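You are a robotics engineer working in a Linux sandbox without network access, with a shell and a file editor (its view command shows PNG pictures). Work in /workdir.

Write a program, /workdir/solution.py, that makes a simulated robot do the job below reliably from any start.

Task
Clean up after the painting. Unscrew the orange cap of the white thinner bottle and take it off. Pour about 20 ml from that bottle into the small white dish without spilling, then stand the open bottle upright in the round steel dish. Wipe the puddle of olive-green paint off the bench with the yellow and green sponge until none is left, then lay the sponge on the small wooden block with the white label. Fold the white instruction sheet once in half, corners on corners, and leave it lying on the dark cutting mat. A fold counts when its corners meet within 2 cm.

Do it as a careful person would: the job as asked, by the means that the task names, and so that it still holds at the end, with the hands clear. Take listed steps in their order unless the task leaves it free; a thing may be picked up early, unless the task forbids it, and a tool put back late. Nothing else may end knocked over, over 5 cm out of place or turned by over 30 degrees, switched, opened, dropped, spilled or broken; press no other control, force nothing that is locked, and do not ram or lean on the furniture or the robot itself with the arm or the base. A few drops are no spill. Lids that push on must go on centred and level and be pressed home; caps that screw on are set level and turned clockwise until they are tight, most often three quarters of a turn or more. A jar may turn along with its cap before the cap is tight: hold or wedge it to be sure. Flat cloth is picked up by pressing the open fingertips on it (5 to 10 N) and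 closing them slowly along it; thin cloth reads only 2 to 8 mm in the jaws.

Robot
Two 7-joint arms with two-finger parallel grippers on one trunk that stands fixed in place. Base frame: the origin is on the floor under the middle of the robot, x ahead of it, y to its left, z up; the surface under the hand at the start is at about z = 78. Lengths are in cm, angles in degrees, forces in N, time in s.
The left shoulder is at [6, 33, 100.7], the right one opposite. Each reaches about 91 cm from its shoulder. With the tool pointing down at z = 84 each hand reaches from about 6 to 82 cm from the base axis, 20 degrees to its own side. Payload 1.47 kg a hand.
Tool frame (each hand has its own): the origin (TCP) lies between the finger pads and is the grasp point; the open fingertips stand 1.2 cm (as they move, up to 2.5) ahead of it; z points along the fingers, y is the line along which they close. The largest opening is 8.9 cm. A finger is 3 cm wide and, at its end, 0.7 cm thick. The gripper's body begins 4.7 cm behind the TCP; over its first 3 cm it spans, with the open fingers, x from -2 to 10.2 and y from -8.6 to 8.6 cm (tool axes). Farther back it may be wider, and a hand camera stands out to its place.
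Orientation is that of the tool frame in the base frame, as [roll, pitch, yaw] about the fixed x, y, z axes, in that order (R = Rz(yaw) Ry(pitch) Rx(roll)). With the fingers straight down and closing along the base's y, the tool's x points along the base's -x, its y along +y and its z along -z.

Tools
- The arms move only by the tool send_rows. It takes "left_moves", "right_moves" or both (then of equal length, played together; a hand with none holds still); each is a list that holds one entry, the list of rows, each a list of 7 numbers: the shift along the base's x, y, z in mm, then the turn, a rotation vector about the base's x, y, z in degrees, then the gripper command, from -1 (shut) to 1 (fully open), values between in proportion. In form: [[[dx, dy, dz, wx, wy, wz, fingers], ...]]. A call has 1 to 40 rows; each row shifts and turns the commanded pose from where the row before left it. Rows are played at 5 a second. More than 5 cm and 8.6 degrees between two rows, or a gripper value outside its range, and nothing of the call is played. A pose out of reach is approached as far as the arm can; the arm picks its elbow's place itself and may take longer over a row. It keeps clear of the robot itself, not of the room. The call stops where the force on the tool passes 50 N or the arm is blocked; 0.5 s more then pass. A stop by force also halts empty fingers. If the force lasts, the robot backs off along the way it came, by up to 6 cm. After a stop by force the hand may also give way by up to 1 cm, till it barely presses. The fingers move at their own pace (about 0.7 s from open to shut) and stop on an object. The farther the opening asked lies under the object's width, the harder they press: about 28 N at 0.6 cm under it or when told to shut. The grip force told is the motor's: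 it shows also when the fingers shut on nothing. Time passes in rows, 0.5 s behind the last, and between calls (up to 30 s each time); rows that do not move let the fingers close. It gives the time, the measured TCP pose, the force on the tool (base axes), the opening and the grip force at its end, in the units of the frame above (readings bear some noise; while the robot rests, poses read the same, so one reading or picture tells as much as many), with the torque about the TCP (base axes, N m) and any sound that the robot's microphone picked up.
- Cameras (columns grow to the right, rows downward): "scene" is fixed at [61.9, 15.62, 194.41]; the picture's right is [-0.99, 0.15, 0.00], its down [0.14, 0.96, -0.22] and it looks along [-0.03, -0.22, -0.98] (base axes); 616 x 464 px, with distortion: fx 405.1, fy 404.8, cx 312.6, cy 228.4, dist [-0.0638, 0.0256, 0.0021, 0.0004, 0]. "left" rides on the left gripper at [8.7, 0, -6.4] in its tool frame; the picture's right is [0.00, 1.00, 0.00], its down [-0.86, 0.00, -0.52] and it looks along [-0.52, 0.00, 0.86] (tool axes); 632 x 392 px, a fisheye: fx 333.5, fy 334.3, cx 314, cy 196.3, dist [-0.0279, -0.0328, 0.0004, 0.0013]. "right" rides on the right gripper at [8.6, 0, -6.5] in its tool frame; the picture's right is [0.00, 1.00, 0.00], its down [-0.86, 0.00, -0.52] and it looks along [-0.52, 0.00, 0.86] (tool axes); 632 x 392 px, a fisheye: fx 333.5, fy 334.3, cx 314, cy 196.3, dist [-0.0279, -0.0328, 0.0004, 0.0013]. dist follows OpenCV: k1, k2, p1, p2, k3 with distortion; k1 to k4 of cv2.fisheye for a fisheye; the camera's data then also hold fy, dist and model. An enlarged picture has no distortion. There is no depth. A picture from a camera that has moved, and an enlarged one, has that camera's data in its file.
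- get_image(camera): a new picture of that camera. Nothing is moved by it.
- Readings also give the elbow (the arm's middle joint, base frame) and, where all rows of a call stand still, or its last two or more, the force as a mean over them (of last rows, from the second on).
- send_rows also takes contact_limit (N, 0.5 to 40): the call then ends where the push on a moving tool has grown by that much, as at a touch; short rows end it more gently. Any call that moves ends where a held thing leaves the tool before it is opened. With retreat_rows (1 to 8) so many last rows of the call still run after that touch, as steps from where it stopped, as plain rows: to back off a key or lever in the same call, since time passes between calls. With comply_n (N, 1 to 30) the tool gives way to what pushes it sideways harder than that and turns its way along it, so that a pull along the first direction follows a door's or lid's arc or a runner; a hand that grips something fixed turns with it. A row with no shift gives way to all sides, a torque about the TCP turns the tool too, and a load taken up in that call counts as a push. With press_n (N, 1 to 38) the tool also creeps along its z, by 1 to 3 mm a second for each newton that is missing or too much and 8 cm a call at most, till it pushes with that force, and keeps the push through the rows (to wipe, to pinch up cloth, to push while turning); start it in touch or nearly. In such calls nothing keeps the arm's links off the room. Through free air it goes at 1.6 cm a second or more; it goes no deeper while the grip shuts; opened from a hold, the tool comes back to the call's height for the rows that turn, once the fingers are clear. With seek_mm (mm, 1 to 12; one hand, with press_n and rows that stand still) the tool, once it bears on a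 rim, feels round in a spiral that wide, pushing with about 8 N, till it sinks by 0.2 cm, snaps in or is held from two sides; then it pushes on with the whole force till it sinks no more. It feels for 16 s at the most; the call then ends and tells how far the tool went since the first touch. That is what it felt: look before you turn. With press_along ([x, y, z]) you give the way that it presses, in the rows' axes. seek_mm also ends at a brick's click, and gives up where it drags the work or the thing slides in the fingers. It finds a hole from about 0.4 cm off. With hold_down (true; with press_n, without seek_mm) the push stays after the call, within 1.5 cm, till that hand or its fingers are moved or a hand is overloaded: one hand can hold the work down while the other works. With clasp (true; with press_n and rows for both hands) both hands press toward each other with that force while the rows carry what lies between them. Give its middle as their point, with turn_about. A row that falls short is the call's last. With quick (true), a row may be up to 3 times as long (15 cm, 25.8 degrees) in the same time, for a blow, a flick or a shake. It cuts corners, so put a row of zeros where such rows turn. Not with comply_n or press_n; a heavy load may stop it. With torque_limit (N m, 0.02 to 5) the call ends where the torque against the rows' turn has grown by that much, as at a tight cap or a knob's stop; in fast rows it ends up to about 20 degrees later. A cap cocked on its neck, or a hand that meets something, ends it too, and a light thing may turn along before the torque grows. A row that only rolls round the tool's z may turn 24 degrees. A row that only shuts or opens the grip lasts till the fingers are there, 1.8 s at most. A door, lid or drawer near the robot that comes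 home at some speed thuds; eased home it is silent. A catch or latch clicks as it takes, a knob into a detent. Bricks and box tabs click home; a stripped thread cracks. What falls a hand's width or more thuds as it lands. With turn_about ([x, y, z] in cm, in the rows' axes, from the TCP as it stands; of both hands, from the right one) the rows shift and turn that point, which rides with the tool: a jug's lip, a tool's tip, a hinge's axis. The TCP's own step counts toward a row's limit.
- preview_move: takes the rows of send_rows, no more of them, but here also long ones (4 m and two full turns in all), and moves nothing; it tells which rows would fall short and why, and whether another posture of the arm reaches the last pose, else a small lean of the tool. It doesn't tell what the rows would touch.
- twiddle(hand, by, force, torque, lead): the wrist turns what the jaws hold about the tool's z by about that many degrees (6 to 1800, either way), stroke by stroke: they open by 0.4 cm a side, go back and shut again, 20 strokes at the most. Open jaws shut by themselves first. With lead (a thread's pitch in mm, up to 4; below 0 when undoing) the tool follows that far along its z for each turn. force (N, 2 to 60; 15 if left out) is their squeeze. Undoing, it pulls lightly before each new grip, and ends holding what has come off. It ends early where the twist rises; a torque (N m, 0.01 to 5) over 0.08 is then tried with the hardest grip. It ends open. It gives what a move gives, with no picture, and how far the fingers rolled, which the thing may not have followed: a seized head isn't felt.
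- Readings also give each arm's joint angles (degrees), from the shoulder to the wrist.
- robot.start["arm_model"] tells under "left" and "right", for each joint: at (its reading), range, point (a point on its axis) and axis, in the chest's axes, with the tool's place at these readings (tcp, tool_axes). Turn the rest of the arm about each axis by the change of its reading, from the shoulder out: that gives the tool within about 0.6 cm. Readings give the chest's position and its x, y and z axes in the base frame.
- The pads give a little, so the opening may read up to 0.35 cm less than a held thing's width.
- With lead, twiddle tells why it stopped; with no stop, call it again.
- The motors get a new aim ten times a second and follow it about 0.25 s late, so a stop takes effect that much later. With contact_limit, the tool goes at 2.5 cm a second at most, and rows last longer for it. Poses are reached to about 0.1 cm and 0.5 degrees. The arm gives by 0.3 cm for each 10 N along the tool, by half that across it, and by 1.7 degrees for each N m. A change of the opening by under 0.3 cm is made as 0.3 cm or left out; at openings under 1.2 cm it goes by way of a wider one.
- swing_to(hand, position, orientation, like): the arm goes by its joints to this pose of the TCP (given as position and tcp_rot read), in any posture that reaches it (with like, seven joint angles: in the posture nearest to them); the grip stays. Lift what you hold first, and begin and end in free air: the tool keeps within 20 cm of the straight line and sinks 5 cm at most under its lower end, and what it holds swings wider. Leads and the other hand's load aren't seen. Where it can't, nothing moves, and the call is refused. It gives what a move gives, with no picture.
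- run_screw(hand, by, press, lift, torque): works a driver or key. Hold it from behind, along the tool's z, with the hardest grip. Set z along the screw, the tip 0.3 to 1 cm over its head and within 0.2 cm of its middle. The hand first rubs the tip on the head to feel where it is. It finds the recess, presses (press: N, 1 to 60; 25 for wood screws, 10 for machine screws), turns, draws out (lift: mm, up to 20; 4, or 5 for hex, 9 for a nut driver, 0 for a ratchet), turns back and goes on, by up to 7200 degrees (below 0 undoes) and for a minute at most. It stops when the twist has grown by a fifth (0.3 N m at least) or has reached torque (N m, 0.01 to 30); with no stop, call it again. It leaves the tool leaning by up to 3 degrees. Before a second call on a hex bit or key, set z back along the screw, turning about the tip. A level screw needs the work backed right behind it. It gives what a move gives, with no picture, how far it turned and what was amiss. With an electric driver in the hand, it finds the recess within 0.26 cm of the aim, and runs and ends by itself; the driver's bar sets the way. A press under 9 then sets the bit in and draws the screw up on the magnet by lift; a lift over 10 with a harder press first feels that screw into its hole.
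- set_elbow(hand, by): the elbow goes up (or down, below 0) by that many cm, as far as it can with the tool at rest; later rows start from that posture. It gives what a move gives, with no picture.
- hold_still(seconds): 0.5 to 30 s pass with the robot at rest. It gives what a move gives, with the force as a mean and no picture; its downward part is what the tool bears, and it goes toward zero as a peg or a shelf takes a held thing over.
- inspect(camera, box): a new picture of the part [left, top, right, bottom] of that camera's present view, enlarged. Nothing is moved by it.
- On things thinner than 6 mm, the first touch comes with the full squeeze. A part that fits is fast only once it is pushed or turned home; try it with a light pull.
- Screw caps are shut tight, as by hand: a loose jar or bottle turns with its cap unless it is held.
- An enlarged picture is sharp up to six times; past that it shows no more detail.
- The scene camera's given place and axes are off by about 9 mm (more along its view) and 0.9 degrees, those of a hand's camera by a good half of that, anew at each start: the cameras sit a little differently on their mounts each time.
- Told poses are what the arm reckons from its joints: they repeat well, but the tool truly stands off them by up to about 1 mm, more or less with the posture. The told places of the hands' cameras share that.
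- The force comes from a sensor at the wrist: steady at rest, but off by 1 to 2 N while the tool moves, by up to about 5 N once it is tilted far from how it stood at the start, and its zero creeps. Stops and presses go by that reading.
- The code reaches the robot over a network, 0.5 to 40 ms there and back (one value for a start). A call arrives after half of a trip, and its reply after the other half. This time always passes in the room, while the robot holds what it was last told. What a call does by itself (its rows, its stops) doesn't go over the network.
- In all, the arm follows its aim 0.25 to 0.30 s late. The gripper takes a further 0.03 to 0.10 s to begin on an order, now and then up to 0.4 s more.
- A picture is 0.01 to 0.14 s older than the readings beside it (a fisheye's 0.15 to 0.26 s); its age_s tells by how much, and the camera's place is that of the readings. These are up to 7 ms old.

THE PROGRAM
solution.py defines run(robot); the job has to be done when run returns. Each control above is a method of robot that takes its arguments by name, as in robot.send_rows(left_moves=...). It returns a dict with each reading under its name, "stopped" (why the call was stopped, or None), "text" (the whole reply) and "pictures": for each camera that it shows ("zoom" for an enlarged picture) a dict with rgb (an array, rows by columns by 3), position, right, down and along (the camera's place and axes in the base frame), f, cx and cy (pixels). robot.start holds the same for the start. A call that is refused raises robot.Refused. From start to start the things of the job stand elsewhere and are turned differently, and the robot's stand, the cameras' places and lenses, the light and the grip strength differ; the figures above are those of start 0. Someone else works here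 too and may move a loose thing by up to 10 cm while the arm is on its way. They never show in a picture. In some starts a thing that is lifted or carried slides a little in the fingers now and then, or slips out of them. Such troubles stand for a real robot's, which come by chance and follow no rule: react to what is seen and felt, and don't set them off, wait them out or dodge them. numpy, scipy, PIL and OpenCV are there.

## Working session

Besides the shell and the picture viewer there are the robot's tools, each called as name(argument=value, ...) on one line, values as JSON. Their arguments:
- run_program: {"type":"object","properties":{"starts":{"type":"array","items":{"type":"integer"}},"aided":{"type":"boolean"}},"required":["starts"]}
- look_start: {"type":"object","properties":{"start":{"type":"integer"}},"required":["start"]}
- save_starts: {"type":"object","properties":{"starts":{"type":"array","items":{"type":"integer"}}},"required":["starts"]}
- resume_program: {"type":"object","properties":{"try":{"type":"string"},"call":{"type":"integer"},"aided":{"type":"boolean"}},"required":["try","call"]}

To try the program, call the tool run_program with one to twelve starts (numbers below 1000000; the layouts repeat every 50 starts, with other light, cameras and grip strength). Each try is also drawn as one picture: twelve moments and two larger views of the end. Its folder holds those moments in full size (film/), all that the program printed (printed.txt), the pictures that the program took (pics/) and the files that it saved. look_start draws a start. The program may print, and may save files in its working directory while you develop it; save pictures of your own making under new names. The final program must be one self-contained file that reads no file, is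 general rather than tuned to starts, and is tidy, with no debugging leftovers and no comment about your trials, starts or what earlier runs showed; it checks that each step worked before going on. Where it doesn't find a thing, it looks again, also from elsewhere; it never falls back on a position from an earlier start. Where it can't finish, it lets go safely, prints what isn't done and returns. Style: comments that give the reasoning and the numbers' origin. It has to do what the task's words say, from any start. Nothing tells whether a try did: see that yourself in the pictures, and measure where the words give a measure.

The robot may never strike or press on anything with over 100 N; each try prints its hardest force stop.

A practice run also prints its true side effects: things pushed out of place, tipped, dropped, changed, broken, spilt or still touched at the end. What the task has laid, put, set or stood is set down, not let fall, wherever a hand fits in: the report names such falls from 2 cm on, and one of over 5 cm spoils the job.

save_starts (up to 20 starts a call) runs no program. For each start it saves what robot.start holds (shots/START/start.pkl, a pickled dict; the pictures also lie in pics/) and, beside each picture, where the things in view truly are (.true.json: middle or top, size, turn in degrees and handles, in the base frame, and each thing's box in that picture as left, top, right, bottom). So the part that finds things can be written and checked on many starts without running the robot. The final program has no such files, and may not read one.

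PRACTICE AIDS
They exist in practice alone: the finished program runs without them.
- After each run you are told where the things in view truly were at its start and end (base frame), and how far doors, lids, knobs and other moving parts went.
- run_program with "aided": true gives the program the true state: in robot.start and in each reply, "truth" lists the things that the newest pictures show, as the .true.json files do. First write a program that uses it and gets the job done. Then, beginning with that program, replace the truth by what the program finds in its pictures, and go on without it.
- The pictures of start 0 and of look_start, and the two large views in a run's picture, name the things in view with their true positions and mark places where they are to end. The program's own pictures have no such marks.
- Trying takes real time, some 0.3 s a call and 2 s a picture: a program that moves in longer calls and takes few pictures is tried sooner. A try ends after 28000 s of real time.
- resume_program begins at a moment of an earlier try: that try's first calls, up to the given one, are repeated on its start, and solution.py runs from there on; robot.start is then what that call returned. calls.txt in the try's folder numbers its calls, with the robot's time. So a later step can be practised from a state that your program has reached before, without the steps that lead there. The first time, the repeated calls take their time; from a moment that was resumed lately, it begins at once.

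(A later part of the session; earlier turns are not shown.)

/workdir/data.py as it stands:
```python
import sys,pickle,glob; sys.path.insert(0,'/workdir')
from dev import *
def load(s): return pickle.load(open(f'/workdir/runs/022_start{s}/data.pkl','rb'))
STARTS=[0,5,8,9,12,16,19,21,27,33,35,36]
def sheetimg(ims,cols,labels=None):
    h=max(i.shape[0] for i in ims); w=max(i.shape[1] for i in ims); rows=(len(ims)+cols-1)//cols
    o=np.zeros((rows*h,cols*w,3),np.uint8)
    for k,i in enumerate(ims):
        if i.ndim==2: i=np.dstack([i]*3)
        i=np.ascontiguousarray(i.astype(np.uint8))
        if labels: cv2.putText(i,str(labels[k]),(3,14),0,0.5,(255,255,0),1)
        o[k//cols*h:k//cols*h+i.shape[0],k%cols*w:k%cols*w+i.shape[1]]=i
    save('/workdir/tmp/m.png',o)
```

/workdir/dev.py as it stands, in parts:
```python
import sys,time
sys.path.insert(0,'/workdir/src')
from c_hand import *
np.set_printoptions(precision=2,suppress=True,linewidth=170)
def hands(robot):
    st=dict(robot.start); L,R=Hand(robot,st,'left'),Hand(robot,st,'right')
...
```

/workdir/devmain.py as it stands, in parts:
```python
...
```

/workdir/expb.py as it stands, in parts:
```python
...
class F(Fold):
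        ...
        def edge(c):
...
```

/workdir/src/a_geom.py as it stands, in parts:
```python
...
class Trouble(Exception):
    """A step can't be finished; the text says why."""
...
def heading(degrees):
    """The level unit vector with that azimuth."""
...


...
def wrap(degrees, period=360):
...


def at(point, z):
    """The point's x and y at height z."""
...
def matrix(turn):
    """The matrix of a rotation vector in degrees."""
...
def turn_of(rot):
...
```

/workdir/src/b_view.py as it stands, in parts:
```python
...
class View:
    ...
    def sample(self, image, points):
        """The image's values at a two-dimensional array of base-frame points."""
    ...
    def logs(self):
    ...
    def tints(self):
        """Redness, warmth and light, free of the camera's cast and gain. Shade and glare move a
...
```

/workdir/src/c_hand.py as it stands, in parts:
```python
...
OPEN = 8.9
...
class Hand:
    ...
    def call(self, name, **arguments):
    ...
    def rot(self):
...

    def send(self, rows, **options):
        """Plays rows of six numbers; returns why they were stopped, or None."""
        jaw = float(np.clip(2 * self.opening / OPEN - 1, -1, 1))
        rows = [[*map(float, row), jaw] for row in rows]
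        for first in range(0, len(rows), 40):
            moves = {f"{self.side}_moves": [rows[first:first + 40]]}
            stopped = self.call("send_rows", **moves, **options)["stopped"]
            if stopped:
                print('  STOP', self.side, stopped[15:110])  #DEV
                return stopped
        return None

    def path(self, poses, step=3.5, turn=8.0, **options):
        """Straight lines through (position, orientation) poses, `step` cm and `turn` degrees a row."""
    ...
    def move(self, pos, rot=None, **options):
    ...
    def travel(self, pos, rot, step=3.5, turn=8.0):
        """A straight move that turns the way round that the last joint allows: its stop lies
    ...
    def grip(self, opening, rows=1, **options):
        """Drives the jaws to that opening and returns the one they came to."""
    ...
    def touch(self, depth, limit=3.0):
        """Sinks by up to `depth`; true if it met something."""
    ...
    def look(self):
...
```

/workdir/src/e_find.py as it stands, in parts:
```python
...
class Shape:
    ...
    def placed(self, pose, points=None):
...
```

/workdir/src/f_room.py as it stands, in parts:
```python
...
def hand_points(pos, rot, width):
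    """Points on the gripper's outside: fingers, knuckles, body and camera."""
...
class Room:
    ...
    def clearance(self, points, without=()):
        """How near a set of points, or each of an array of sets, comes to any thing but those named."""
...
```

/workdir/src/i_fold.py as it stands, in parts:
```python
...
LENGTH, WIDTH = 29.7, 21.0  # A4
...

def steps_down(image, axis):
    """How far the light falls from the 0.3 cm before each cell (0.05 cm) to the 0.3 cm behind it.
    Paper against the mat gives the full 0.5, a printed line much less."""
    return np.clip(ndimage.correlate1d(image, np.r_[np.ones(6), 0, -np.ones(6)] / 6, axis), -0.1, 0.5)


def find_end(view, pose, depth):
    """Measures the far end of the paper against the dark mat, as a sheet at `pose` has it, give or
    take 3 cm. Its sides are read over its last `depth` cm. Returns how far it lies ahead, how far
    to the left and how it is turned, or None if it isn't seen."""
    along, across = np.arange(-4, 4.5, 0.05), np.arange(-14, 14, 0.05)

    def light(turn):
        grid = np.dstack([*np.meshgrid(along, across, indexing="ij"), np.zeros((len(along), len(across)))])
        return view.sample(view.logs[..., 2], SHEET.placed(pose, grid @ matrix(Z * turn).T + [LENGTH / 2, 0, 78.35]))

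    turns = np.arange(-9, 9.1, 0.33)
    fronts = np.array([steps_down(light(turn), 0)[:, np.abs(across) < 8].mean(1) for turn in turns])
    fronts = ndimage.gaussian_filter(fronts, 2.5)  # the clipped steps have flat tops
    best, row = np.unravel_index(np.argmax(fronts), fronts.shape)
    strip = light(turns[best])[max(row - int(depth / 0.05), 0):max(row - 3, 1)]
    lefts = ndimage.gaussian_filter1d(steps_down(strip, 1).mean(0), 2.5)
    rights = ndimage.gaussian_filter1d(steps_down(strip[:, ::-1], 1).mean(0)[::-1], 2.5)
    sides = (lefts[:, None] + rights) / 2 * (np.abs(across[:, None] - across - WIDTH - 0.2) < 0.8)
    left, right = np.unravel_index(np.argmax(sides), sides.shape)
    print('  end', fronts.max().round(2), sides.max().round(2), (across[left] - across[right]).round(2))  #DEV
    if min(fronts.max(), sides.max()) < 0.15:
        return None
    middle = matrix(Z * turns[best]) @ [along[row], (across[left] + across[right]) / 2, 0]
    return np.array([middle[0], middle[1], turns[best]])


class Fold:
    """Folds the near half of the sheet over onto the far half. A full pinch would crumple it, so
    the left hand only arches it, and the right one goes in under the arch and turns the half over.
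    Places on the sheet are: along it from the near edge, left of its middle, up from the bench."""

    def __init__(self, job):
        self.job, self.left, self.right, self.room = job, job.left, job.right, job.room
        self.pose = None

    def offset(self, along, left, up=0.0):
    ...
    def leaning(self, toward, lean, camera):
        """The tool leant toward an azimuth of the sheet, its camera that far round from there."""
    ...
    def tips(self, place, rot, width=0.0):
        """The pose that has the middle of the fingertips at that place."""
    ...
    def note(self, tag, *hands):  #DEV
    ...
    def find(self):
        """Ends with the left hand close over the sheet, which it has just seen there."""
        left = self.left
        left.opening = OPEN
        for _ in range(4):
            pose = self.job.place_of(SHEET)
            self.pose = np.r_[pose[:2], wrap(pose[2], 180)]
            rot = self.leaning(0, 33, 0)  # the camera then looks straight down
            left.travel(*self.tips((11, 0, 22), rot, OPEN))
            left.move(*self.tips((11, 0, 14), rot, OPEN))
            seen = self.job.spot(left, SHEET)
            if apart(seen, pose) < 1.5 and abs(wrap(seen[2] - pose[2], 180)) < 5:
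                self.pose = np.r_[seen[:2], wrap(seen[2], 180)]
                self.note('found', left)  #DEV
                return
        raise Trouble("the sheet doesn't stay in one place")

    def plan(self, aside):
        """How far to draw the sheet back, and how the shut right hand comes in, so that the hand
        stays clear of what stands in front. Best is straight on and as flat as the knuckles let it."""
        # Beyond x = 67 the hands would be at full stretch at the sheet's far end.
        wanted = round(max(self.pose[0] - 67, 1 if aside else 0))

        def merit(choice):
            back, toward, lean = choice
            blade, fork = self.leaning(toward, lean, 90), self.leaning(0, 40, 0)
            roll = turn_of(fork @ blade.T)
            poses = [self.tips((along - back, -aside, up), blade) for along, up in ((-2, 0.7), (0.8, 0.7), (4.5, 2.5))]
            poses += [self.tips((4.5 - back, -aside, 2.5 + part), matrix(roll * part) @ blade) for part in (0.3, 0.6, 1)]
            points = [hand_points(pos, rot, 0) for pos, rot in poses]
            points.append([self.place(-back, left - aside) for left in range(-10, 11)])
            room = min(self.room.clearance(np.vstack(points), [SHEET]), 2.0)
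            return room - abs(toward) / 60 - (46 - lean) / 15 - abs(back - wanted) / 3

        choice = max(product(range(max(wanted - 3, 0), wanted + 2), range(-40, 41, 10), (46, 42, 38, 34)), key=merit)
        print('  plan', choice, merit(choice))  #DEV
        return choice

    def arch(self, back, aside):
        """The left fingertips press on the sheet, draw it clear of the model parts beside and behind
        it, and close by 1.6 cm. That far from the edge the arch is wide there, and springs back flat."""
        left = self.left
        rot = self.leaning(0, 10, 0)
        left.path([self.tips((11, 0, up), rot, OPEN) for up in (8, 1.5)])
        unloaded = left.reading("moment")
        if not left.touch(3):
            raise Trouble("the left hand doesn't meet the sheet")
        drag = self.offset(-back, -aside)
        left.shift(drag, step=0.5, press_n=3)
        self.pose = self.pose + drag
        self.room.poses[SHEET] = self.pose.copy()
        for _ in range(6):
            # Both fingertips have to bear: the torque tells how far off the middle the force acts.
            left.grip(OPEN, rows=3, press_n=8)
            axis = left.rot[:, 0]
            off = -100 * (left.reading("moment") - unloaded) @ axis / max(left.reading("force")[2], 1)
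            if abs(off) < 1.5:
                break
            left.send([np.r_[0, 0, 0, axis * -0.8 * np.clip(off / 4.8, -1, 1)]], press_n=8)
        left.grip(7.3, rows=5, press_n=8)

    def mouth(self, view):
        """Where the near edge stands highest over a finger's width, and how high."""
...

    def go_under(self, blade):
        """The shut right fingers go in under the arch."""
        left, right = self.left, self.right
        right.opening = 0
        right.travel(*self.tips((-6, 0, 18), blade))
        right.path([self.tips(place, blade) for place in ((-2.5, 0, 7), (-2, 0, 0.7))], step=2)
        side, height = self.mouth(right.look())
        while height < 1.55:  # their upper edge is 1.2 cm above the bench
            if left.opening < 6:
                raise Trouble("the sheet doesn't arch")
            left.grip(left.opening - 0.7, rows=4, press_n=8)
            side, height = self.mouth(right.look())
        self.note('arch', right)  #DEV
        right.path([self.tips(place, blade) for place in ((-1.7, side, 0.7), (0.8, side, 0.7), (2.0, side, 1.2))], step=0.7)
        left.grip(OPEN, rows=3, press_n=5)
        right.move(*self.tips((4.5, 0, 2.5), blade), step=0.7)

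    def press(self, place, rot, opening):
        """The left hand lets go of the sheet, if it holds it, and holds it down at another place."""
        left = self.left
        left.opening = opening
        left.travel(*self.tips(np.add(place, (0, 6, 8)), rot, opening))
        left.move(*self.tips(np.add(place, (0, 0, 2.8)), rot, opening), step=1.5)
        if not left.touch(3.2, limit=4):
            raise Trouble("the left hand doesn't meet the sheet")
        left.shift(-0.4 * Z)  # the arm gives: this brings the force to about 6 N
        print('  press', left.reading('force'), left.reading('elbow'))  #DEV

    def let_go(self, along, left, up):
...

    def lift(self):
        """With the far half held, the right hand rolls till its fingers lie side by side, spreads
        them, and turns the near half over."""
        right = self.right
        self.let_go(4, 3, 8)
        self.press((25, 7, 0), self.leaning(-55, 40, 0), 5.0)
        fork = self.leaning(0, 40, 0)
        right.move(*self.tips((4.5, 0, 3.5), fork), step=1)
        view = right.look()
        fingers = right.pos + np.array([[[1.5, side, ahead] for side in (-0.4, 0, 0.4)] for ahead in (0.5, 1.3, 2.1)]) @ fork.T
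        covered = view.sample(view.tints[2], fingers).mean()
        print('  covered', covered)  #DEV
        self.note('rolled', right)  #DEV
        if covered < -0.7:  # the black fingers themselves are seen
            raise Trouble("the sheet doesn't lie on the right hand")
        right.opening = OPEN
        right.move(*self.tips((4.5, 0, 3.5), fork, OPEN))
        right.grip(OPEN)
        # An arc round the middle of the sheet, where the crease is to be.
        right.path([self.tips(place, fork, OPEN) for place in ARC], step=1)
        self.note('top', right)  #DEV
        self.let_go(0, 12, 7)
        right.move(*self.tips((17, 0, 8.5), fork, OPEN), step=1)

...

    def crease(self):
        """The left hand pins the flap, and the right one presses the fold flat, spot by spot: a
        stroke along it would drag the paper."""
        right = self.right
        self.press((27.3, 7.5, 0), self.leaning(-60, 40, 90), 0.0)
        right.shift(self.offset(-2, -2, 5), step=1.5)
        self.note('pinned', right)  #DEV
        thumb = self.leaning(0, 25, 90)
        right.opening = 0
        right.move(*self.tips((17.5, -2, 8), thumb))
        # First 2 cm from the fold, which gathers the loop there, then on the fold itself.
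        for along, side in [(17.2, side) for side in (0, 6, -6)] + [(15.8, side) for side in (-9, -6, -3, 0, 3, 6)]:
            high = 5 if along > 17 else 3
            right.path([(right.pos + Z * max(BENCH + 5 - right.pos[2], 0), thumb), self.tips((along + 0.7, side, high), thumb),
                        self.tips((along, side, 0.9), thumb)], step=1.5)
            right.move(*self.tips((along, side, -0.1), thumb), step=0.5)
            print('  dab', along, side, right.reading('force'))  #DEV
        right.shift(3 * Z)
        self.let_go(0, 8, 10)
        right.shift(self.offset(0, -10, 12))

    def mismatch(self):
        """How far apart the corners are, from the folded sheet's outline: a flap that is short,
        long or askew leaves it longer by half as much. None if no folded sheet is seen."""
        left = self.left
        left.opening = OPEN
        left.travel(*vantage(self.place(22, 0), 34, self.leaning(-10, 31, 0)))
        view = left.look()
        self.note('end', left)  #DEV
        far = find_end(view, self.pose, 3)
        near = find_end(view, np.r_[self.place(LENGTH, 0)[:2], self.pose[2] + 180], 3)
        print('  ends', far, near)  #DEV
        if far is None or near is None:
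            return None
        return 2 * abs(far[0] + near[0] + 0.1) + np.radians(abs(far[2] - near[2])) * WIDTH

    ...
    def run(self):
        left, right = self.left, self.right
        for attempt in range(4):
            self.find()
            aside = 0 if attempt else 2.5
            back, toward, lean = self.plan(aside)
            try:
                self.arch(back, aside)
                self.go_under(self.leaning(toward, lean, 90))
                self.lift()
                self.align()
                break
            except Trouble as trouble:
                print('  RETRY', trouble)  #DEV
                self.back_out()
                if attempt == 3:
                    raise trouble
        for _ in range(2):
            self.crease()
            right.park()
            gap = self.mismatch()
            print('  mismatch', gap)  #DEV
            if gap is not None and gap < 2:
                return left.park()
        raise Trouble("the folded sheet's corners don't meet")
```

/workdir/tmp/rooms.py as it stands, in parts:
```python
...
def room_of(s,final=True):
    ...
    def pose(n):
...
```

View /workdir/tmp/m.png

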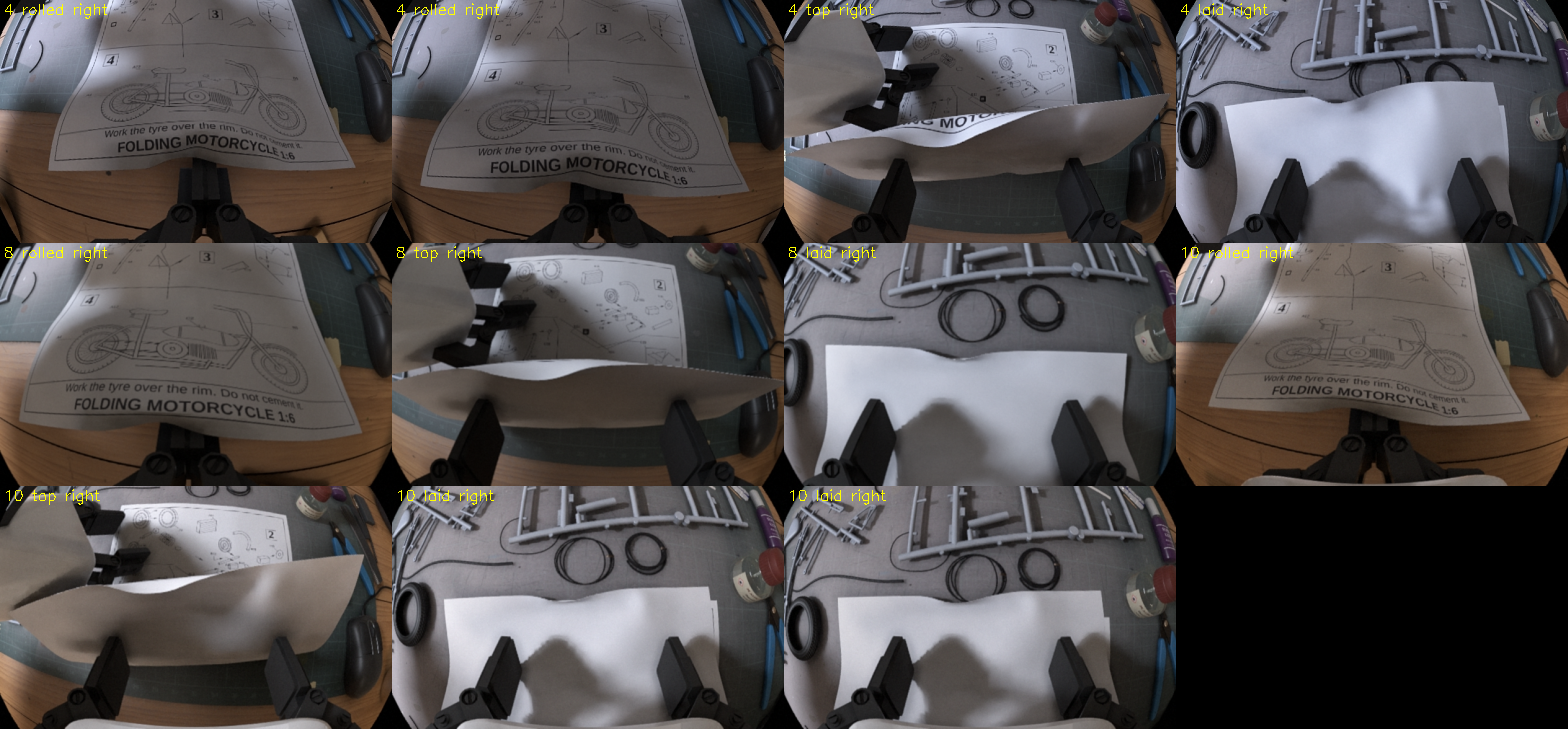

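```bash
cd /workdir; cat tmp/rooms.py; cp src/i_fold.py tmp/i_fold_v2.py; python - <<'EOF'
p='/workdir/src/i_fold.py'; s=open(p).read()
a=s.index('ARC = '); b=s.index('class Fold:')
s=s[:a]+'''

def steps_down(image, axis):
    """How far the light falls from the 0.3 cm before each cell (0.05 cm) to the 0.3 cm behind it.
    Paper against the mat gives the full 0.5, a printed line much less."""
    return np.clip(ndimage.correlate1d(image, np.r_[np.ones(6), 0, -np.ones(6)] / 6, axis), -0.1, 0.5)


def light_at(view, pose, along, across, turn):
    """The light on a grid round the far end of a sheet at `pose`, the grid turned by `turn`."""
    grid = np.dstack([*np.meshgrid(along, across, indexing="ij"), np.zeros((len(along), len(across)))])
    return view.sample(view.logs[..., 2], SHEET.placed(pose, grid @ matrix(Z * turn).T + [LENGTH / 2, 0, 78.35]))


def find_end(view, pose):
    """How far ahead the paper's far end lies against the dark mat, up to 4 cm either way from
    where a sheet at `pose` has it, and how it is turned. None if it isn't seen."""
    along, turns = np.arange(-4.5, 4.5, 0.05), np.arange(-9, 9.1, 0.33)
    fronts = np.array([steps_down(light_at(view, pose, along, np.arange(-9, 9, 0.1), turn), 0).mean(1) for turn in turns])
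    fronts = ndimage.gaussian_filter(fronts, 2.5)  # the clipped steps have flat tops
    best, row = np.unravel_index(np.argmax(fronts), fronts.shape)
    print('  end', fronts.max().round(2), along[row].round(2), turns[best].round(2))  #DEV
    return (along[row], turns[best]) if fronts.max() > 0.15 else None


def refine_sheet(view, pose):
    """The flat sheet's pose from its far end and the sides there; as it was if they aren't seen."""
    end = find_end(view, pose)
    if end is None:
        return pose
    across = np.arange(-14, 14, 0.05)
    strip = light_at(view, pose, end[0] - np.arange(0.3, 4, 0.1), across, end[1])
    lefts = ndimage.gaussian_filter1d(steps_down(strip, 1).mean(0), 2.5)
    rights = ndimage.gaussian_filter1d(steps_down(strip[:, ::-1], 1).mean(0)[::-1], 2.5)
    sides = (lefts[:, None] + rights) / 2 * (np.abs(across[:, None] - across - WIDTH - 0.2) < 0.8)
    left, right = np.unravel_index(np.argmax(sides), sides.shape)
    print('  sides', sides.max().round(2), across[left].round(2), across[right].round(2))  #DEV
    if sides.max() < 0.15:
        return pose
    turn = pose[2] + end[1]
    middle = pose + LENGTH / 2 * heading(pose[2]) + matrix(Z * turn) @ [end[0] - LENGTH / 2, (across[left] + across[right]) / 2, 0]
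    return at(middle, turn)


'''+s[b:]
a=s.index('    def plan(self'); b=s.index('    def arch(self')
s=s[:a]+'''    def entry(self, toward, lean, side=0.0):
        """The poses of the shut right hand on its way under the near edge. Its fingers lie one on
        the other at first, 3 cm wide and 1.4 cm thick, and then roll to lie side by side. They go
        in by only 1.5 cm and then rise as the edge does: pushed in further, they would dent it."""
        blade, fork = self.leaning(toward, lean, 90), self.leaning(0, 40, 0)
        lead = 1.5 * np.sin(np.radians(toward))  # coming in aslant, one corner is ahead
        poses = [self.tips((along - abs(lead), side + lead, up), blade)
                 for along, up in ((-1.3, 0.7), (0.8, 0.7), (1.8, 1.3), (2.4, 2.8))]
        roll = turn_of(fork @ blade.T)
        for part in 0.25, 0.5, 0.75, 1:
            place = (2.4 + 0.3 * part - abs(lead) * (1 - part), (side + lead) * (1 - part), 2.8 + 0.9 * part)
            poses.append(self.tips(place, matrix(roll * part) @ blade))
        return poses + [self.tips((4.4, 0, 4.6), fork)]

    def plan(self, asides):
        """How far to draw the sheet back and aside, and how the right hand comes in, so that it
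        stays clear of what stands in front. Best is straight on and as flat as the knuckles let it."""
        def merit(choice):
            back, aside, toward, lean = choice
            points = np.vstack([hand_points(pos, rot, 0) for pos, rot in self.entry(toward, lean)])
            room = self.room.clearance(points - self.offset(back, aside), [SHEET])
            return 2 * min(room, 1.3) - abs(toward) / 40 - (46 - lean) / 12 - abs(back) / 4 - aside / 8

        choice = max(product((-1, 0, 1), asides, range(-40, 41, 10), (46, 42, 38)), key=merit)
        print('  plan', choice, merit(choice))  #DEV
        return choice

'''+s[b:]
a=s.index('    def go_under(self'); b=s.index('    def press(self')
s=s[:a]+'''    def go_under(self, toward, lean):
        """The shut right fingers go in under the arch, and the left hand lets it down on them.
        Returns the rest of their way in."""
        left, right = self.left, self.right
        front, blade = self.entry(toward, lean)[0]
        right.opening = 0
        right.travel(front + self.offset(-4, 0, 17), blade)
        right.path([(front + self.offset(-1, 0, 6), blade), (front, blade)], step=2)
        side, height = self.mouth(right.look())
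        self.note('arch', right)  #DEV
        if height < 1.5:  # their upper edge is 1.2 cm above the bench
            raise Trouble("the sheet doesn't arch")
        poses = self.entry(toward, lean, side)
        right.path(poses[:3], step=0.5)
        self.note('under', right)  #DEV
        left.grip(OPEN, rows=3, press_n=5)
        self.note('opened', right)  #DEV
        return poses[3:]

'''+s[b:]
a=s.index('    def lift(self'); b=s.index('    def crease(self')
s=s[:a]+'''    def lift(self, way_in):
        """With the far half held, the right hand goes on in, spreads its fingers, and turns the
        near half over on them."""
        left, right = self.left, self.right
        self.let_go(4, 2, 8)
        left.move(*self.tips((23, 6, 12), self.leaning(-20, 33, 0), OPEN))
        self.pose = refine_sheet(left.look(), self.pose)
        self.note('free', right)  #DEV
        self.press((25, 7, 0), self.leaning(-55, 40, 0), 5.0)
        right.path(way_in[:-1], step=0.7)
        self.note('rolled', right)  #DEV
        right.path(way_in[-1:], step=0.7)
        view = right.look()
        fingers = right.pos + np.array([[[1.5, side, ahead] for side in (-0.4, 0, 0.4)] for ahead in (1.2, 1.7, 2.2)]) @ right.rot.T
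        covered = view.sample(view.tints[2], fingers).mean()
        print('  covered', covered)  #DEV
        self.note('dived', right)  #DEV
        if covered < -0.7:  # the black fingers themselves are seen
            raise Trouble("the sheet doesn't lie on the right hand")
        fork = self.leaning(0, 40, 0)
        right.opening = OPEN
        right.move(*self.tips((4.9, 0, 4.8), fork, OPEN))
        right.grip(OPEN)
        # An arc round the middle of the sheet, a little too tight, so that the paper creeps up the fingers.
        right.path([self.tips(place, fork, OPEN) for place in ((6.5, 0, 5.3), (8.7, 0, 6.1), (11.3, 0, 7.3), (14, 0, 8))], step=1)
        self.note('top', right)  #DEV
        # Back from the parts behind the sheet; beyond x = 67 the hands would also be at full stretch.
        drag = self.offset(-max(self.pose[0] - 67, 1.5), 0)
        shift_both(left, right, drag)
        self.pose = self.pose + drag
        self.room.poses[SHEET] = self.pose.copy()
        self.note('drawn', right)  #DEV
        self.let_go(0, 12, 7)

    def align(self):
        """Lays the flap's edge on the far edge. White on white can't be measured, so the flap is
        first drawn too far, till its edge shows against the dark mat."""
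        right = self.right
        # At this height the fingers' lower edges are 0.6 cm over the mat. The flap springs against
        # them and goes along; any higher it would slip, any lower the whole sheet would go.
        fork, low = self.leaning(0, 40, 0), 1.85
        right.path([self.tips(place, fork, OPEN) for place in ((16.5, 0, 7.7), (18.7, 0, 6.3), (20, 0, 4.5), (20.5, 0, low))], step=1)
        self.note('down', right)  #DEV
        for along in np.arange(24.5, 29.7, 1.25):  # the flap reaches 2 to 7 cm past the fingertips
            right.move(*self.tips((along, 0, low), fork, OPEN), step=1)
            end = find_end(right.look(), self.pose)
            self.note('laid', right)  #DEV
            if end is not None and end[0] - abs(np.radians(end[1])) * WIDTH / 2 > 0.6:
                break
        else:
            raise Trouble("the flap doesn't come over")
        # A flap that lies askew has swung about the fold. Creasing lets out another 0.3 cm of it.
        ahead, turn = end
        right.move(*self.tips((along - ahead - 0.3, -0.17 * turn, low), self.leaning(-turn, 40, 0), OPEN), step=0.5)
        self.note('final', right)  #DEV
        if not right.touch(3):
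            raise Trouble("the right hand doesn't meet the flap")

'''+s[b:]
s=s.replace('''        far = find_end(view, self.pose, 3)
        near = find_end(view, np.r_[self.place(LENGTH, 0)[:2], self.pose[2] + 180], 3)
        print('  ends', far, near)  #DEV
''','''        far, near = find_end(view, self.pose), find_end(view, at(self.place(LENGTH, 0), self.pose[2] + 180))
''').replace("abs(far[2] - near[2])","abs(far[1] - near[1])")
s=s.replace('''            aside = 0 if attempt else 2.5
            back, toward, lean = self.plan(aside)
''','''            back, aside, toward, lean = self.plan([0] if attempt else [2.5, 4])
''').replace('''                self.go_under(self.leaning(toward, lean, 90))
                self.lift()
''','''                self.lift(self.go_under(toward, lean))
''').replace("range(4):\n            self.find()","range(ATTEMPTS):\n            self.find()").replace("attempt == 3","attempt == ATTEMPTS - 1").replace("# A4\n","# A4\nATTEMPTS = 2\n")
open(p,'w').write(s)
p='/workdir/src/c_hand.py'; s=open(p).read()
s=s.replace('''    def send(self, rows, **options):
        """Plays rows of six numbers; returns why they were stopped, or None."""
        jaw = float(np.clip(2 * self.opening / OPEN - 1, -1, 1))
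        rows = [[*map(float, row), jaw] for row in rows]
        for first in range(0, len(rows), 40):
            moves = {f"{self.side}_moves": [rows[first:first + 40]]}
            stopped = self.call("send_rows", **moves, **options)["stopped"]
''','''    def moves(self, rows):
        """Rows of six numbers as send_rows takes them, with the jaws' command added."""
        jaw = float(np.clip(2 * self.opening / OPEN - 1, -1, 1))
        return {f"{self.side}_moves": [[[*map(float, row), jaw] for row in rows]]}

    def send(self, rows, **options):
        """Plays rows of six numbers; returns why they were stopped, or None."""
        for first in range(0, len(rows), 40):
            stopped = self.call("send_rows", **self.moves(rows[first:first + 40]), **options)["stopped"]
''')
s+='''

def shift_both(left, right, by):
    """Both hands go the same way together, half a cm a row."""
    count = min(int(np.linalg.norm(by) / 0.5) + 1, 40)
    rows = [np.r_[10 * by / count, 0, 0, 0]] * count
    left.call("send_rows", **left.moves(rows), **right.moves(rows))
'''
open(p,'w').write(s)
EOF
cat > tmp/plans.py <<'EOF'
import sys,io,contextlib; sys.path.insert(0,'/workdir'); sys.path.insert(0,'/workdir/tmp')
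from data import *
from i_fold import *
from rooms import room_of
class J: left=right=None
out=[]
for s in range(40):
    room=room_of(s); J.room=room
    room.poses.pop(CAP,None); room.poses[BOTTLE]=room.poses[STEEL]; room.poses[SPONGE]=room.poses[BLOCK]; room.taken[SPONGE]=(4.2,2.7,0.5,83)
    f=Fold(J); p=room.poses[SHEET]; f.pose=np.r_[p[:2],wrap(p[2],180)]
    with contextlib.redirect_stdout(io.StringIO()): c=f.plan([2.5,4])
    pts=np.vstack([hand_points(a,b,0) for a,b in f.entry(*c[2:])]); r=room.clearance(pts-f.offset(*c[:2]),[SHEET])
    if c!=(0,2.5,0,46) or r<1.3: print(s,p[:2],c,round(r,1))
EOF
python tmp/plans.py
```

```text
import sys; sys.path.insert(0,'/workdir')
from data import *
from i_fold import *
T=pickle.load(open('/workdir/tmp/alltruth.pkl','rb'))
def room_of(s,final=True):
    t=T[s]; t=t if isinstance(t,list) else list(t.values()); d={x['name']:x for x in t}
    r=Room()
    def pose(n):
        x=d[n]; c=x.get('centre',x.get('top')); return np.r_[c[:2],x.get('yaw',0)]
    c=np.array(d['instruction sheet']['own_corners']); r.poses[SHEET]=np.r_[c.mean(0)[:2],azimuth(c[2]+c[3]-c[0]-c[1])]
    r.poses[DISH]=pose('white mixing dish'); r.poses[STEEL]=pose('dish'); r.poses[BLOCK]=pose('wooden display base')
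    if final: r.poses[BOTTLE]=pose('dish'); r.taken[BLOCK]=(7,5,0,83.0)
    else: r.poses[CAP]=pose('thinner bottle'); r.poses[SPONGE]=pose('sponge')
    return r,d
if __name__=='__main__':
    print(room_of(0)[1]['wooden display base'])
    for s in sorted(T):
        r,d=room_of(s); p=r.poses[SHEET]; M=matrix(Z*p[2])
        loc=lambda sh:((at(r.poses[sh],0)-at(p,0))@M+[14.85,0,0])[:2].round().astype(int).tolist()
        edge=at(p,78)+np.array([[-14.85,y,0] for y in np.arange(-13,10.6,.5)])@M.T
        gap=min(r.gaps(sh,edge).min() for sh in (DISH,STEEL,BLOCK))
        rot=pointing(p[2]+90,48,p[2]); pos=at(p,78)+M@[-14.85-3,-2.5,0.65]-rot[:,2]*2.6
        print(s,p[:2].round(),'dish',loc(DISH),'steel',loc(STEEL),'block',loc(BLOCK),'gap',gap.round(1),'blade',r.clearance(hand_points(pos,rot,0),[SHEET]).round(1))Traceback (most recent call last):
  File "/workdir/tmp/plans.py", line 9, in <module>
    room.poses.pop(CAP,None); room.poses[BOTTLE]=room.poses[STEEL]; room.poses[SPONGE]=room.poses[BLOCK]; room.taken[SPONGE]=(4.2,2.7,0.5,83)
    ^^^^^^^^^^
AttributeError: 'tuple' object has no attribute 'poses'
```

```bash
cd /workdir; sed -i 's/room=room_of(s); J.room=room/room=room_of(s)[0]; J.room=room; room.taken[BLOCK]=(7,5,0,79.8)/' tmp/plans.py; python tmp/plans.py
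```

```text
4 [65.65 -2.5 ] (0, 2.5, -30, 46) 1.5
5 [65.65  7.5 ] (0, 2.5, 0, 42) 1.5
8 [65.67  7.5 ] (-1, 2.5, -30, 46) 1.3
10 [65.65 -2.5 ] (-1, 2.5, 0, 46) 1.9
23 [65.65  2.5 ] (-1, 2.5, -40, 46) 1.4
26 [60.65 -2.5 ] (0, 2.5, -20, 46) 1.3
28 [60.65  2.5 ] (0, 2.5, -10, 46) 1.3
30 [65.65 -2.5 ] (0, 2.5, -20, 46) 1.2
33 [70.65 -2.5 ] (0, 2.5, -20, 46) 1.5
38 [65.65 -2.5 ] (-1, 2.5, -40, 46) 1.3
39 [60.65  2.5 ] (-1, 2.5, 0, 46) 1.5
```

```bash
cd /workdir; cat > solution.py <<'EOF'
import sys; sys.path.insert(0,'/workdir')
import devmain
def run(robot): devmain.run(robot,{None:'fold'})
EOF
```

```text
(no output)
```

run_program(starts=[20,8,23,2], aided=true)

```text
start 20: the program ran to its end; ended at 172 s after 106 calls; force stops 0; side effects: sponge was laid on the spill, not wiped over it; picture: runs/032_start20/film.png
truly, at the start (base frame, cm): thinner bottle middle [26.7, -17.4, 83.8], turned -39.0 degrees; white mixing dish middle [26.4, 4.2, 79.1], turned -12.0 degrees; dish top [31.5, 45.0, 79.4], turned -66.0 degrees; sponge middle [28.8, 19.9, 79.6]; wooden display base middle [37.8, -35.7, 78.9], turned -86.0 degrees; instruction sheet middle [65.7, 7.5, 78.3], its own corners [[50.2, 16.8, 78.0], [51.7, -3.9, 78.0], [81.1, -1.8, 78.3], [79.7, 18.9, 78.4]], 100% lying open; cutting mat top [75.3, 8.8, 78.3], turned -90.0 degrees; thinner cap middle [26.7, -17.4, 89.2], turned -39.0 degrees; timer dial middle [57.5, -28.5, 82.8], turned to 0.0 degrees (shut 0.0, open 355.0); kitchen timer middle [57.5, -28.5, 79.7], turned -90.0 degrees; black computer mouse middle [63.0, -16.9, 80.1], turned -87.0 degrees; left mouse button middle [65.3, -15.0, 81.0], turned to -0.0 degrees (shut 0.0, open 2.0); right mouse button middle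 [65.6, -18.5, 81.0], turned to -0.0 degrees (shut 0.0, open 2.0); steel parts dish middle [31.5, 45.0, 80.1], turned -66.0 degrees; curved black tubing middle [65.0, 23.8, 78.4]; blue sprue nippers middle [75.9, -13.1, 78.7], turned -90.0 degrees
truly, at the end (base frame, cm): thinner bottle middle [26.7, -17.4, 83.8], turned -39.0 degrees; white mixing dish middle [26.4, 4.2, 79.1], turned -12.0 degrees; dish top [31.5, 45.0, 79.4], turned -66.0 degrees; sponge middle [28.8, 19.9, 79.6]; wooden display base middle [37.8, -35.7, 78.9], turned -86.0 degrees; instruction sheet middle [71.9, 5.5, 78.6], its own corners [[78.1, 16.4, 78.5], [79.8, -4.3, 78.4], [79.9, -4.3, 78.3], [78.1, 16.4, 78.3]], 51% lying open; cutting mat top [75.3, 8.8, 78.3], turned -90.0 degrees; steel parts dish middle [31.5, 45.0, 80.1], turned -66.0 degrees; tweezer leg middle [53.7, -60.9, 78.4], turned to -0.0 degrees (shut 0.0, open 6.0); steel tweezers middle [54.3, -61.7, 78.4], turned -90.0 degrees; thinner cap middle [26.7, -17.4, 89.2], turned -39.0 degrees; pencil middle [60.0, -52.5, 78.4], turned -2.0 degrees; wooden stirrer middle [55.7, 65.5, 78.1], turned -88.0 degrees; timer dial middle [57.5, -28.5, 82.8], turned to 0.0 degrees (shut 0.0, open 355.0); lamp head middle [74.0, 51.8, 117.3], turned to 0.0 degrees (shut -25.0, open 45.0); yellow paint brush middle [59.2, 64.0, 78.2], turned -96.0 degrees
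truly, parts that move: timer dial turns from 0 (shut) to 355 (open) degrees: 0 at the start, 0 to 0 on the way, 0 at the end; left mouse button turns from 0 (shut) to 2 (open) degrees: -0 at the start, -0 to -0 on the way, -0 at the end; right mouse button turns from 0 (shut) to 2 (open) degrees: -0 at the start, -0 to -0 on the way, -0 at the end; nipper handle turns from 0 (shut) to 18 (open) degrees: -0 at the start, -0 to -0 on the way, -0 at the end; lamp head turns from -25 (shut) to 45 (open) degrees: 0 at the start, 0 to 0 on the way, 0 at the end; scroll wheel turns from 0 (shut) to 360 (open) degrees: 0 at the start, 0 to 0 on the way, 0 at the end; tweezer leg turns from 0 (shut) to 6 (open) degrees: -0 at the start, -0 to -0 on the way, -0 at the end
fold sim 171.9 real 621

start 8: the program ran to its end; ended at 222 s after 137 calls; force stops 0; side effects: sponge was laid on the spill, not wiped over it; picture: runs/032_start8/film.png
truly, at the start (base frame, cm): thinner bottle middle [42.2, -21.5, 83.8], turned 107.0 degrees; white mixing dish middle [26.6, -2.2, 79.1], turned -116.0 degrees; dish top [43.6, 46.4, 79.4], turned 150.0 degrees; sponge middle [27.2, 19.8, 79.6]; wooden display base middle [40.6, -3.0, 78.9], turned -106.0 degrees; instruction sheet middle [65.7, 7.5, 78.3], its own corners [[50.2, 16.8, 78.0], [51.7, -3.9, 78.0], [81.1, -1.8, 78.3], [79.7, 18.9, 78.4]], 100% lying open; cutting mat top [75.3, 8.8, 78.3], turned -90.0 degrees; thinner cap middle [42.2, -21.5, 89.2], turned 107.0 degrees; curved black tubing middle [65.0, 23.8, 78.4]; timer dial middle [57.5, -28.5, 82.8], turned to 0.0 degrees (shut 0.0, open 355.0); black computer mouse middle [63.0, -16.9, 80.1], turned -87.0 degrees; left mouse button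 middle [65.3, -15.0, 81.0], turned to -0.0 degrees (shut 0.0, open 2.0); kitchen timer middle [57.5, -28.5, 79.7], turned -90.0 degrees; right mouse button middle [65.6, -18.5, 81.0], turned to -0.0 degrees (shut 0.0, open 2.0); steel parts dish middle [43.6, 46.4, 80.1], turned 150.0 degrees; narrow sprue middle [69.8, 30.7, 78.7], turned -90.0 degrees
truly, at the end (base frame, cm): thinner bottle middle [42.2, -21.5, 83.8], turned 107.0 degrees; white mixing dish middle [26.6, -2.2, 79.1], turned -116.0 degrees; dish top [43.6, 46.4, 79.4], turned 150.0 degrees; sponge middle [27.2, 19.8, 79.6]; wooden display base middle [40.6, -3.0, 78.9], turned -106.0 degrees; instruction sheet middle [72.7, 5.2, 78.6], its own corners [[79.0, 16.1, 78.4], [80.6, -4.6, 78.5], [80.8, -4.5, 78.3], [79.1, 16.2, 78.3]], 52% lying open; cutting mat top [75.3, 8.8, 78.3], turned -90.0 degrees; steel parts dish middle [43.6, 46.4, 80.1], turned 150.0 degrees; thinner cap middle [42.2, -21.5, 89.2], turned 107.0 degrees; tweezer leg middle [53.7, -60.9, 78.4], turned to -0.0 degrees (shut 0.0, open 6.0); steel tweezers middle [54.3, -61.7, 78.4], turned -90.0 degrees; pencil middle [60.0, -52.5, 78.4], turned -2.0 degrees; wooden stirrer middle [55.7, 65.5, 78.1], turned -88.0 degrees; timer dial middle [57.5, -28.5, 82.8], turned to 0.0 degrees (shut 0.0, open 355.0); lamp head middle [74.0, 51.8, 117.3], turned to 0.0 degrees (shut -25.0, open 45.0); yellow paint brush middle [59.2, 64.0, 78.2], turned -96.0 degrees
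truly, parts that move: timer dial turns from 0 (shut) to 355 (open) degrees: 0 at the start, 0 to 0 on the way, 0 at the end; left mouse button turns from 0 (shut) to 2 (open) degrees: -0 at the start, -0 to -0 on the way, -0 at the end; right mouse button turns from 0 (shut) to 2 (open) degrees: -0 at the start, -0 to -0 on the way, -0 at the end; lamp head turns from -25 (shut) to 45 (open) degrees: 0 at the start, 0 to 0 on the way, 0 at the end; scroll wheel turns from 0 (shut) to 360 (open) degrees: 0 at the start, 0 to 0 on the way, 0 at the end; tweezer leg turns from 0 (shut) to 6 (open) degrees: -0 at the start, -0 to -0 on the way, -0 at the end
fold sim 222.2 real 721

start 23: the program ran to its end; ended at 159 s after 99 calls; force stops 0; side effects: sponge was laid on the spill, not wiped over it; picture: runs/032_start23/film.png
truly, at the start (base frame, cm): thinner bottle middle [47.0, -38.7, 83.8], turned 4.0 degrees; white mixing dish middle [42.1, -4.1, 79.1], turned 78.0 degrees; dish top [48.2, 22.0, 79.4], turned 114.0 degrees; sponge middle [27.4, 36.1, 79.6]; wooden display base middle [29.0, -30.9, 78.9], turned 9.0 degrees; instruction sheet middle [65.7, 2.5, 78.3], its own corners [[50.2, 11.8, 78.0], [51.7, -8.9, 78.0], [81.1, -6.8, 78.3], [79.6, 13.9, 78.4]], 100% lying open; cutting mat top [75.3, 3.8, 78.3], turned -90.0 degrees; thinner cap middle [47.0, -38.7, 89.2], turned 4.0 degrees; timer dial middle [57.5, -33.5, 82.8], turned to 0.0 degrees (shut 0.0, open 355.0); kitchen timer middle [57.5, -33.5, 79.7], turned -90.0 degrees; black computer mouse middle [63.0, -21.9, 80.1], turned -87.0 degrees; right mouse button middle [65.6, -23.5, 81.0], turned to -0.0 degrees (shut 0.0, open 2.0); left mouse button middle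 [65.3, -20.0, 81.0], turned to -0.0 degrees (shut 0.0, open 2.0); nipper handle middle [75.9, -21.9, 78.7], turned to -0.0 degrees (shut 0.0, open 18.0); steel parts dish middle [48.2, 22.0, 80.1], turned 114.0 degrees; blue sprue nippers middle [75.9, -18.1, 78.7], turned -90.0 degrees
truly, at the end (base frame, cm): thinner bottle middle [47.0, -38.7, 83.8], turned 4.0 degrees; white mixing dish middle [42.1, -4.1, 79.1], turned 78.0 degrees; dish top [48.2, 22.0, 79.4], turned 114.0 degrees; sponge middle [27.4, 36.1, 79.6]; wooden display base middle [29.0, -30.9, 78.9], turned 9.0 degrees; instruction sheet middle [73.0, 0.5, 78.5], its own corners [[79.1, 11.5, 78.4], [81.0, -9.2, 78.4], [81.1, -9.2, 78.3], [79.1, 11.5, 78.3]], 52% lying open; cutting mat top [75.3, 3.8, 78.3], turned -90.0 degrees; thinner cap middle [47.0, -38.7, 89.2], turned 4.0 degrees; timer dial middle [57.5, -33.5, 82.8], turned to 0.0 degrees (shut 0.0, open 355.0); wooden stirrer middle [55.7, 60.5, 78.1], turned -88.0 degrees; tweezer leg middle [53.7, -65.9, 78.4], turned to -0.0 degrees (shut 0.0, open 6.0); steel tweezers middle [54.3, -66.7, 78.4], turned -90.0 degrees; pencil middle [60.0, -57.5, 78.4], turned -2.0 degrees; yellow paint brush middle [59.2, 59.0, 78.2], turned -96.0 degrees; kitchen timer middle [57.5, -33.5, 79.7], turned -90.0 degrees; steel parts dish middle [48.2, 22.0, 80.1], turned 114.0 degrees
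truly, parts that move: timer dial turns from 0 (shut) to 355 (open) degrees: 0 at the start, 0 to 0 on the way, 0 at the end; right mouse button turns from 0 (shut) to 2 (open) degrees: -0 at the start, -0 to -0 on the way, -0 at the end; left mouse button turns from 0 (shut) to 2 (open) degrees: -0 at the start, -0 to -0 on the way, -0 at the end; nipper handle turns from 0 (shut) to 18 (open) degrees: -0 at the start, -0 to -0 on the way, -0 at the end; scroll wheel turns from 0 (shut) to 360 (open) degrees: 0 at the start, 0 to 0 on the way, 0 at the end; tweezer leg turns from 0 (shut) to 6 (open) degrees: -0 at the start, -0 to -0 on the way, -0 at the end
fold sim 158.9 real 552

start 2: the program ran to its end; ended at 218 s after 136 calls; force stops 0; side effects: sponge was laid on the spill, not wiped over it; picture: runs/032_start2/film.png
truly, at the start (base frame, cm): thinner bottle middle [35.0, -14.1, 83.8], turned 107.0 degrees; white mixing dish middle [31.5, 2.5, 79.1], turned 33.0 degrees; dish top [53.1, 35.6, 79.4], turned 154.0 degrees; sponge middle [40.3, 26.0, 79.6]; wooden display base middle [34.3, -33.2, 78.9], turned -143.0 degrees; instruction sheet middle [70.7, 2.5, 78.3], its own corners [[55.2, 11.8, 78.0], [56.7, -8.9, 78.0], [86.1, -6.8, 78.3], [84.6, 13.9, 78.4]], 100% lying open; cutting mat top [80.3, 3.8, 78.3], turned -90.0 degrees; thinner cap middle [35.0, -14.1, 89.2], turned 107.0 degrees; steel parts dish middle [53.1, 35.6, 80.1], turned 154.0 degrees; timer dial middle [62.5, -33.5, 82.8], turned to 0.0 degrees (shut 0.0, open 355.0); narrow sprue middle [74.8, 25.7, 78.7], turned -90.0 degrees; kitchen timer middle [62.5, -33.5, 79.7], turned -90.0 degrees; black computer mouse middle [68.0, -21.9, 80.1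], turned -87.0 degrees; left mouse button middle [70.3, -20.0, 81.0], turned to -0.0 degrees (shut 0.0, open 2.0)
truly, at the end (base frame, cm): thinner bottle middle [35.0, -14.1, 83.8], turned 107.0 degrees; white mixing dish middle [31.5, 2.5, 79.1], turned 33.0 degrees; dish top [53.1, 35.6, 79.4], turned 154.0 degrees; sponge middle [40.3, 26.0, 79.6]; wooden display base middle [34.3, -33.2, 78.9], turned -143.0 degrees; instruction sheet middle [74.5, 0.7, 78.6], its own corners [[80.7, 11.7, 78.4], [82.5, -9.0, 78.4], [82.5, -9.1, 78.3], [80.8, 11.6, 78.3]], 51% lying open; cutting mat top [80.3, 3.8, 78.3], turned -90.0 degrees; steel parts dish middle [53.1, 35.6, 80.1], turned 154.0 degrees; thinner cap middle [35.0, -14.1, 89.2], turned 107.0 degrees; timer dial middle [62.5, -33.5, 82.8], turned to 0.0 degrees (shut 0.0, open 355.0); wooden stirrer middle [60.7, 60.5, 78.1], turned -88.0 degrees; tweezer leg middle [58.7, -65.9, 78.4], turned to -0.0 degrees (shut 0.0, open 6.0); steel tweezers middle [59.3, -66.7, 78.4], turned -90.0 degrees; pencil middle [65.0, -57.5, 78.4], turned -2.0 degrees; kitchen timer middle [62.5, -33.5, 79.7], turned -90.0 degrees; yellow paint brush middle [64.2, 59.0, 78.2], turned -96.0 degrees
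truly, parts that move: timer dial turns from 0 (shut) to 355 (open) degrees: 0 at the start, 0 to 0 on the way, 0 at the end; left mouse button turns from 0 (shut) to 2 (open) degrees: -0 at the start, -0 to -0 on the way, -0 at the end; right mouse button turns from 0 (shut) to 2 (open) degrees: -0 at the start, -0 to -0 on the way, -0 at the end; scroll wheel turns from 0 (shut) to 360 (open) degrees: 0 at the start, 0 to 0 on the way, 0 at the end; tweezer leg turns from 0 (shut) to 6 (open) degrees: -0 at the start, -0 to -0 on the way, -0 at the end
fold sim 218.0 real 753
```

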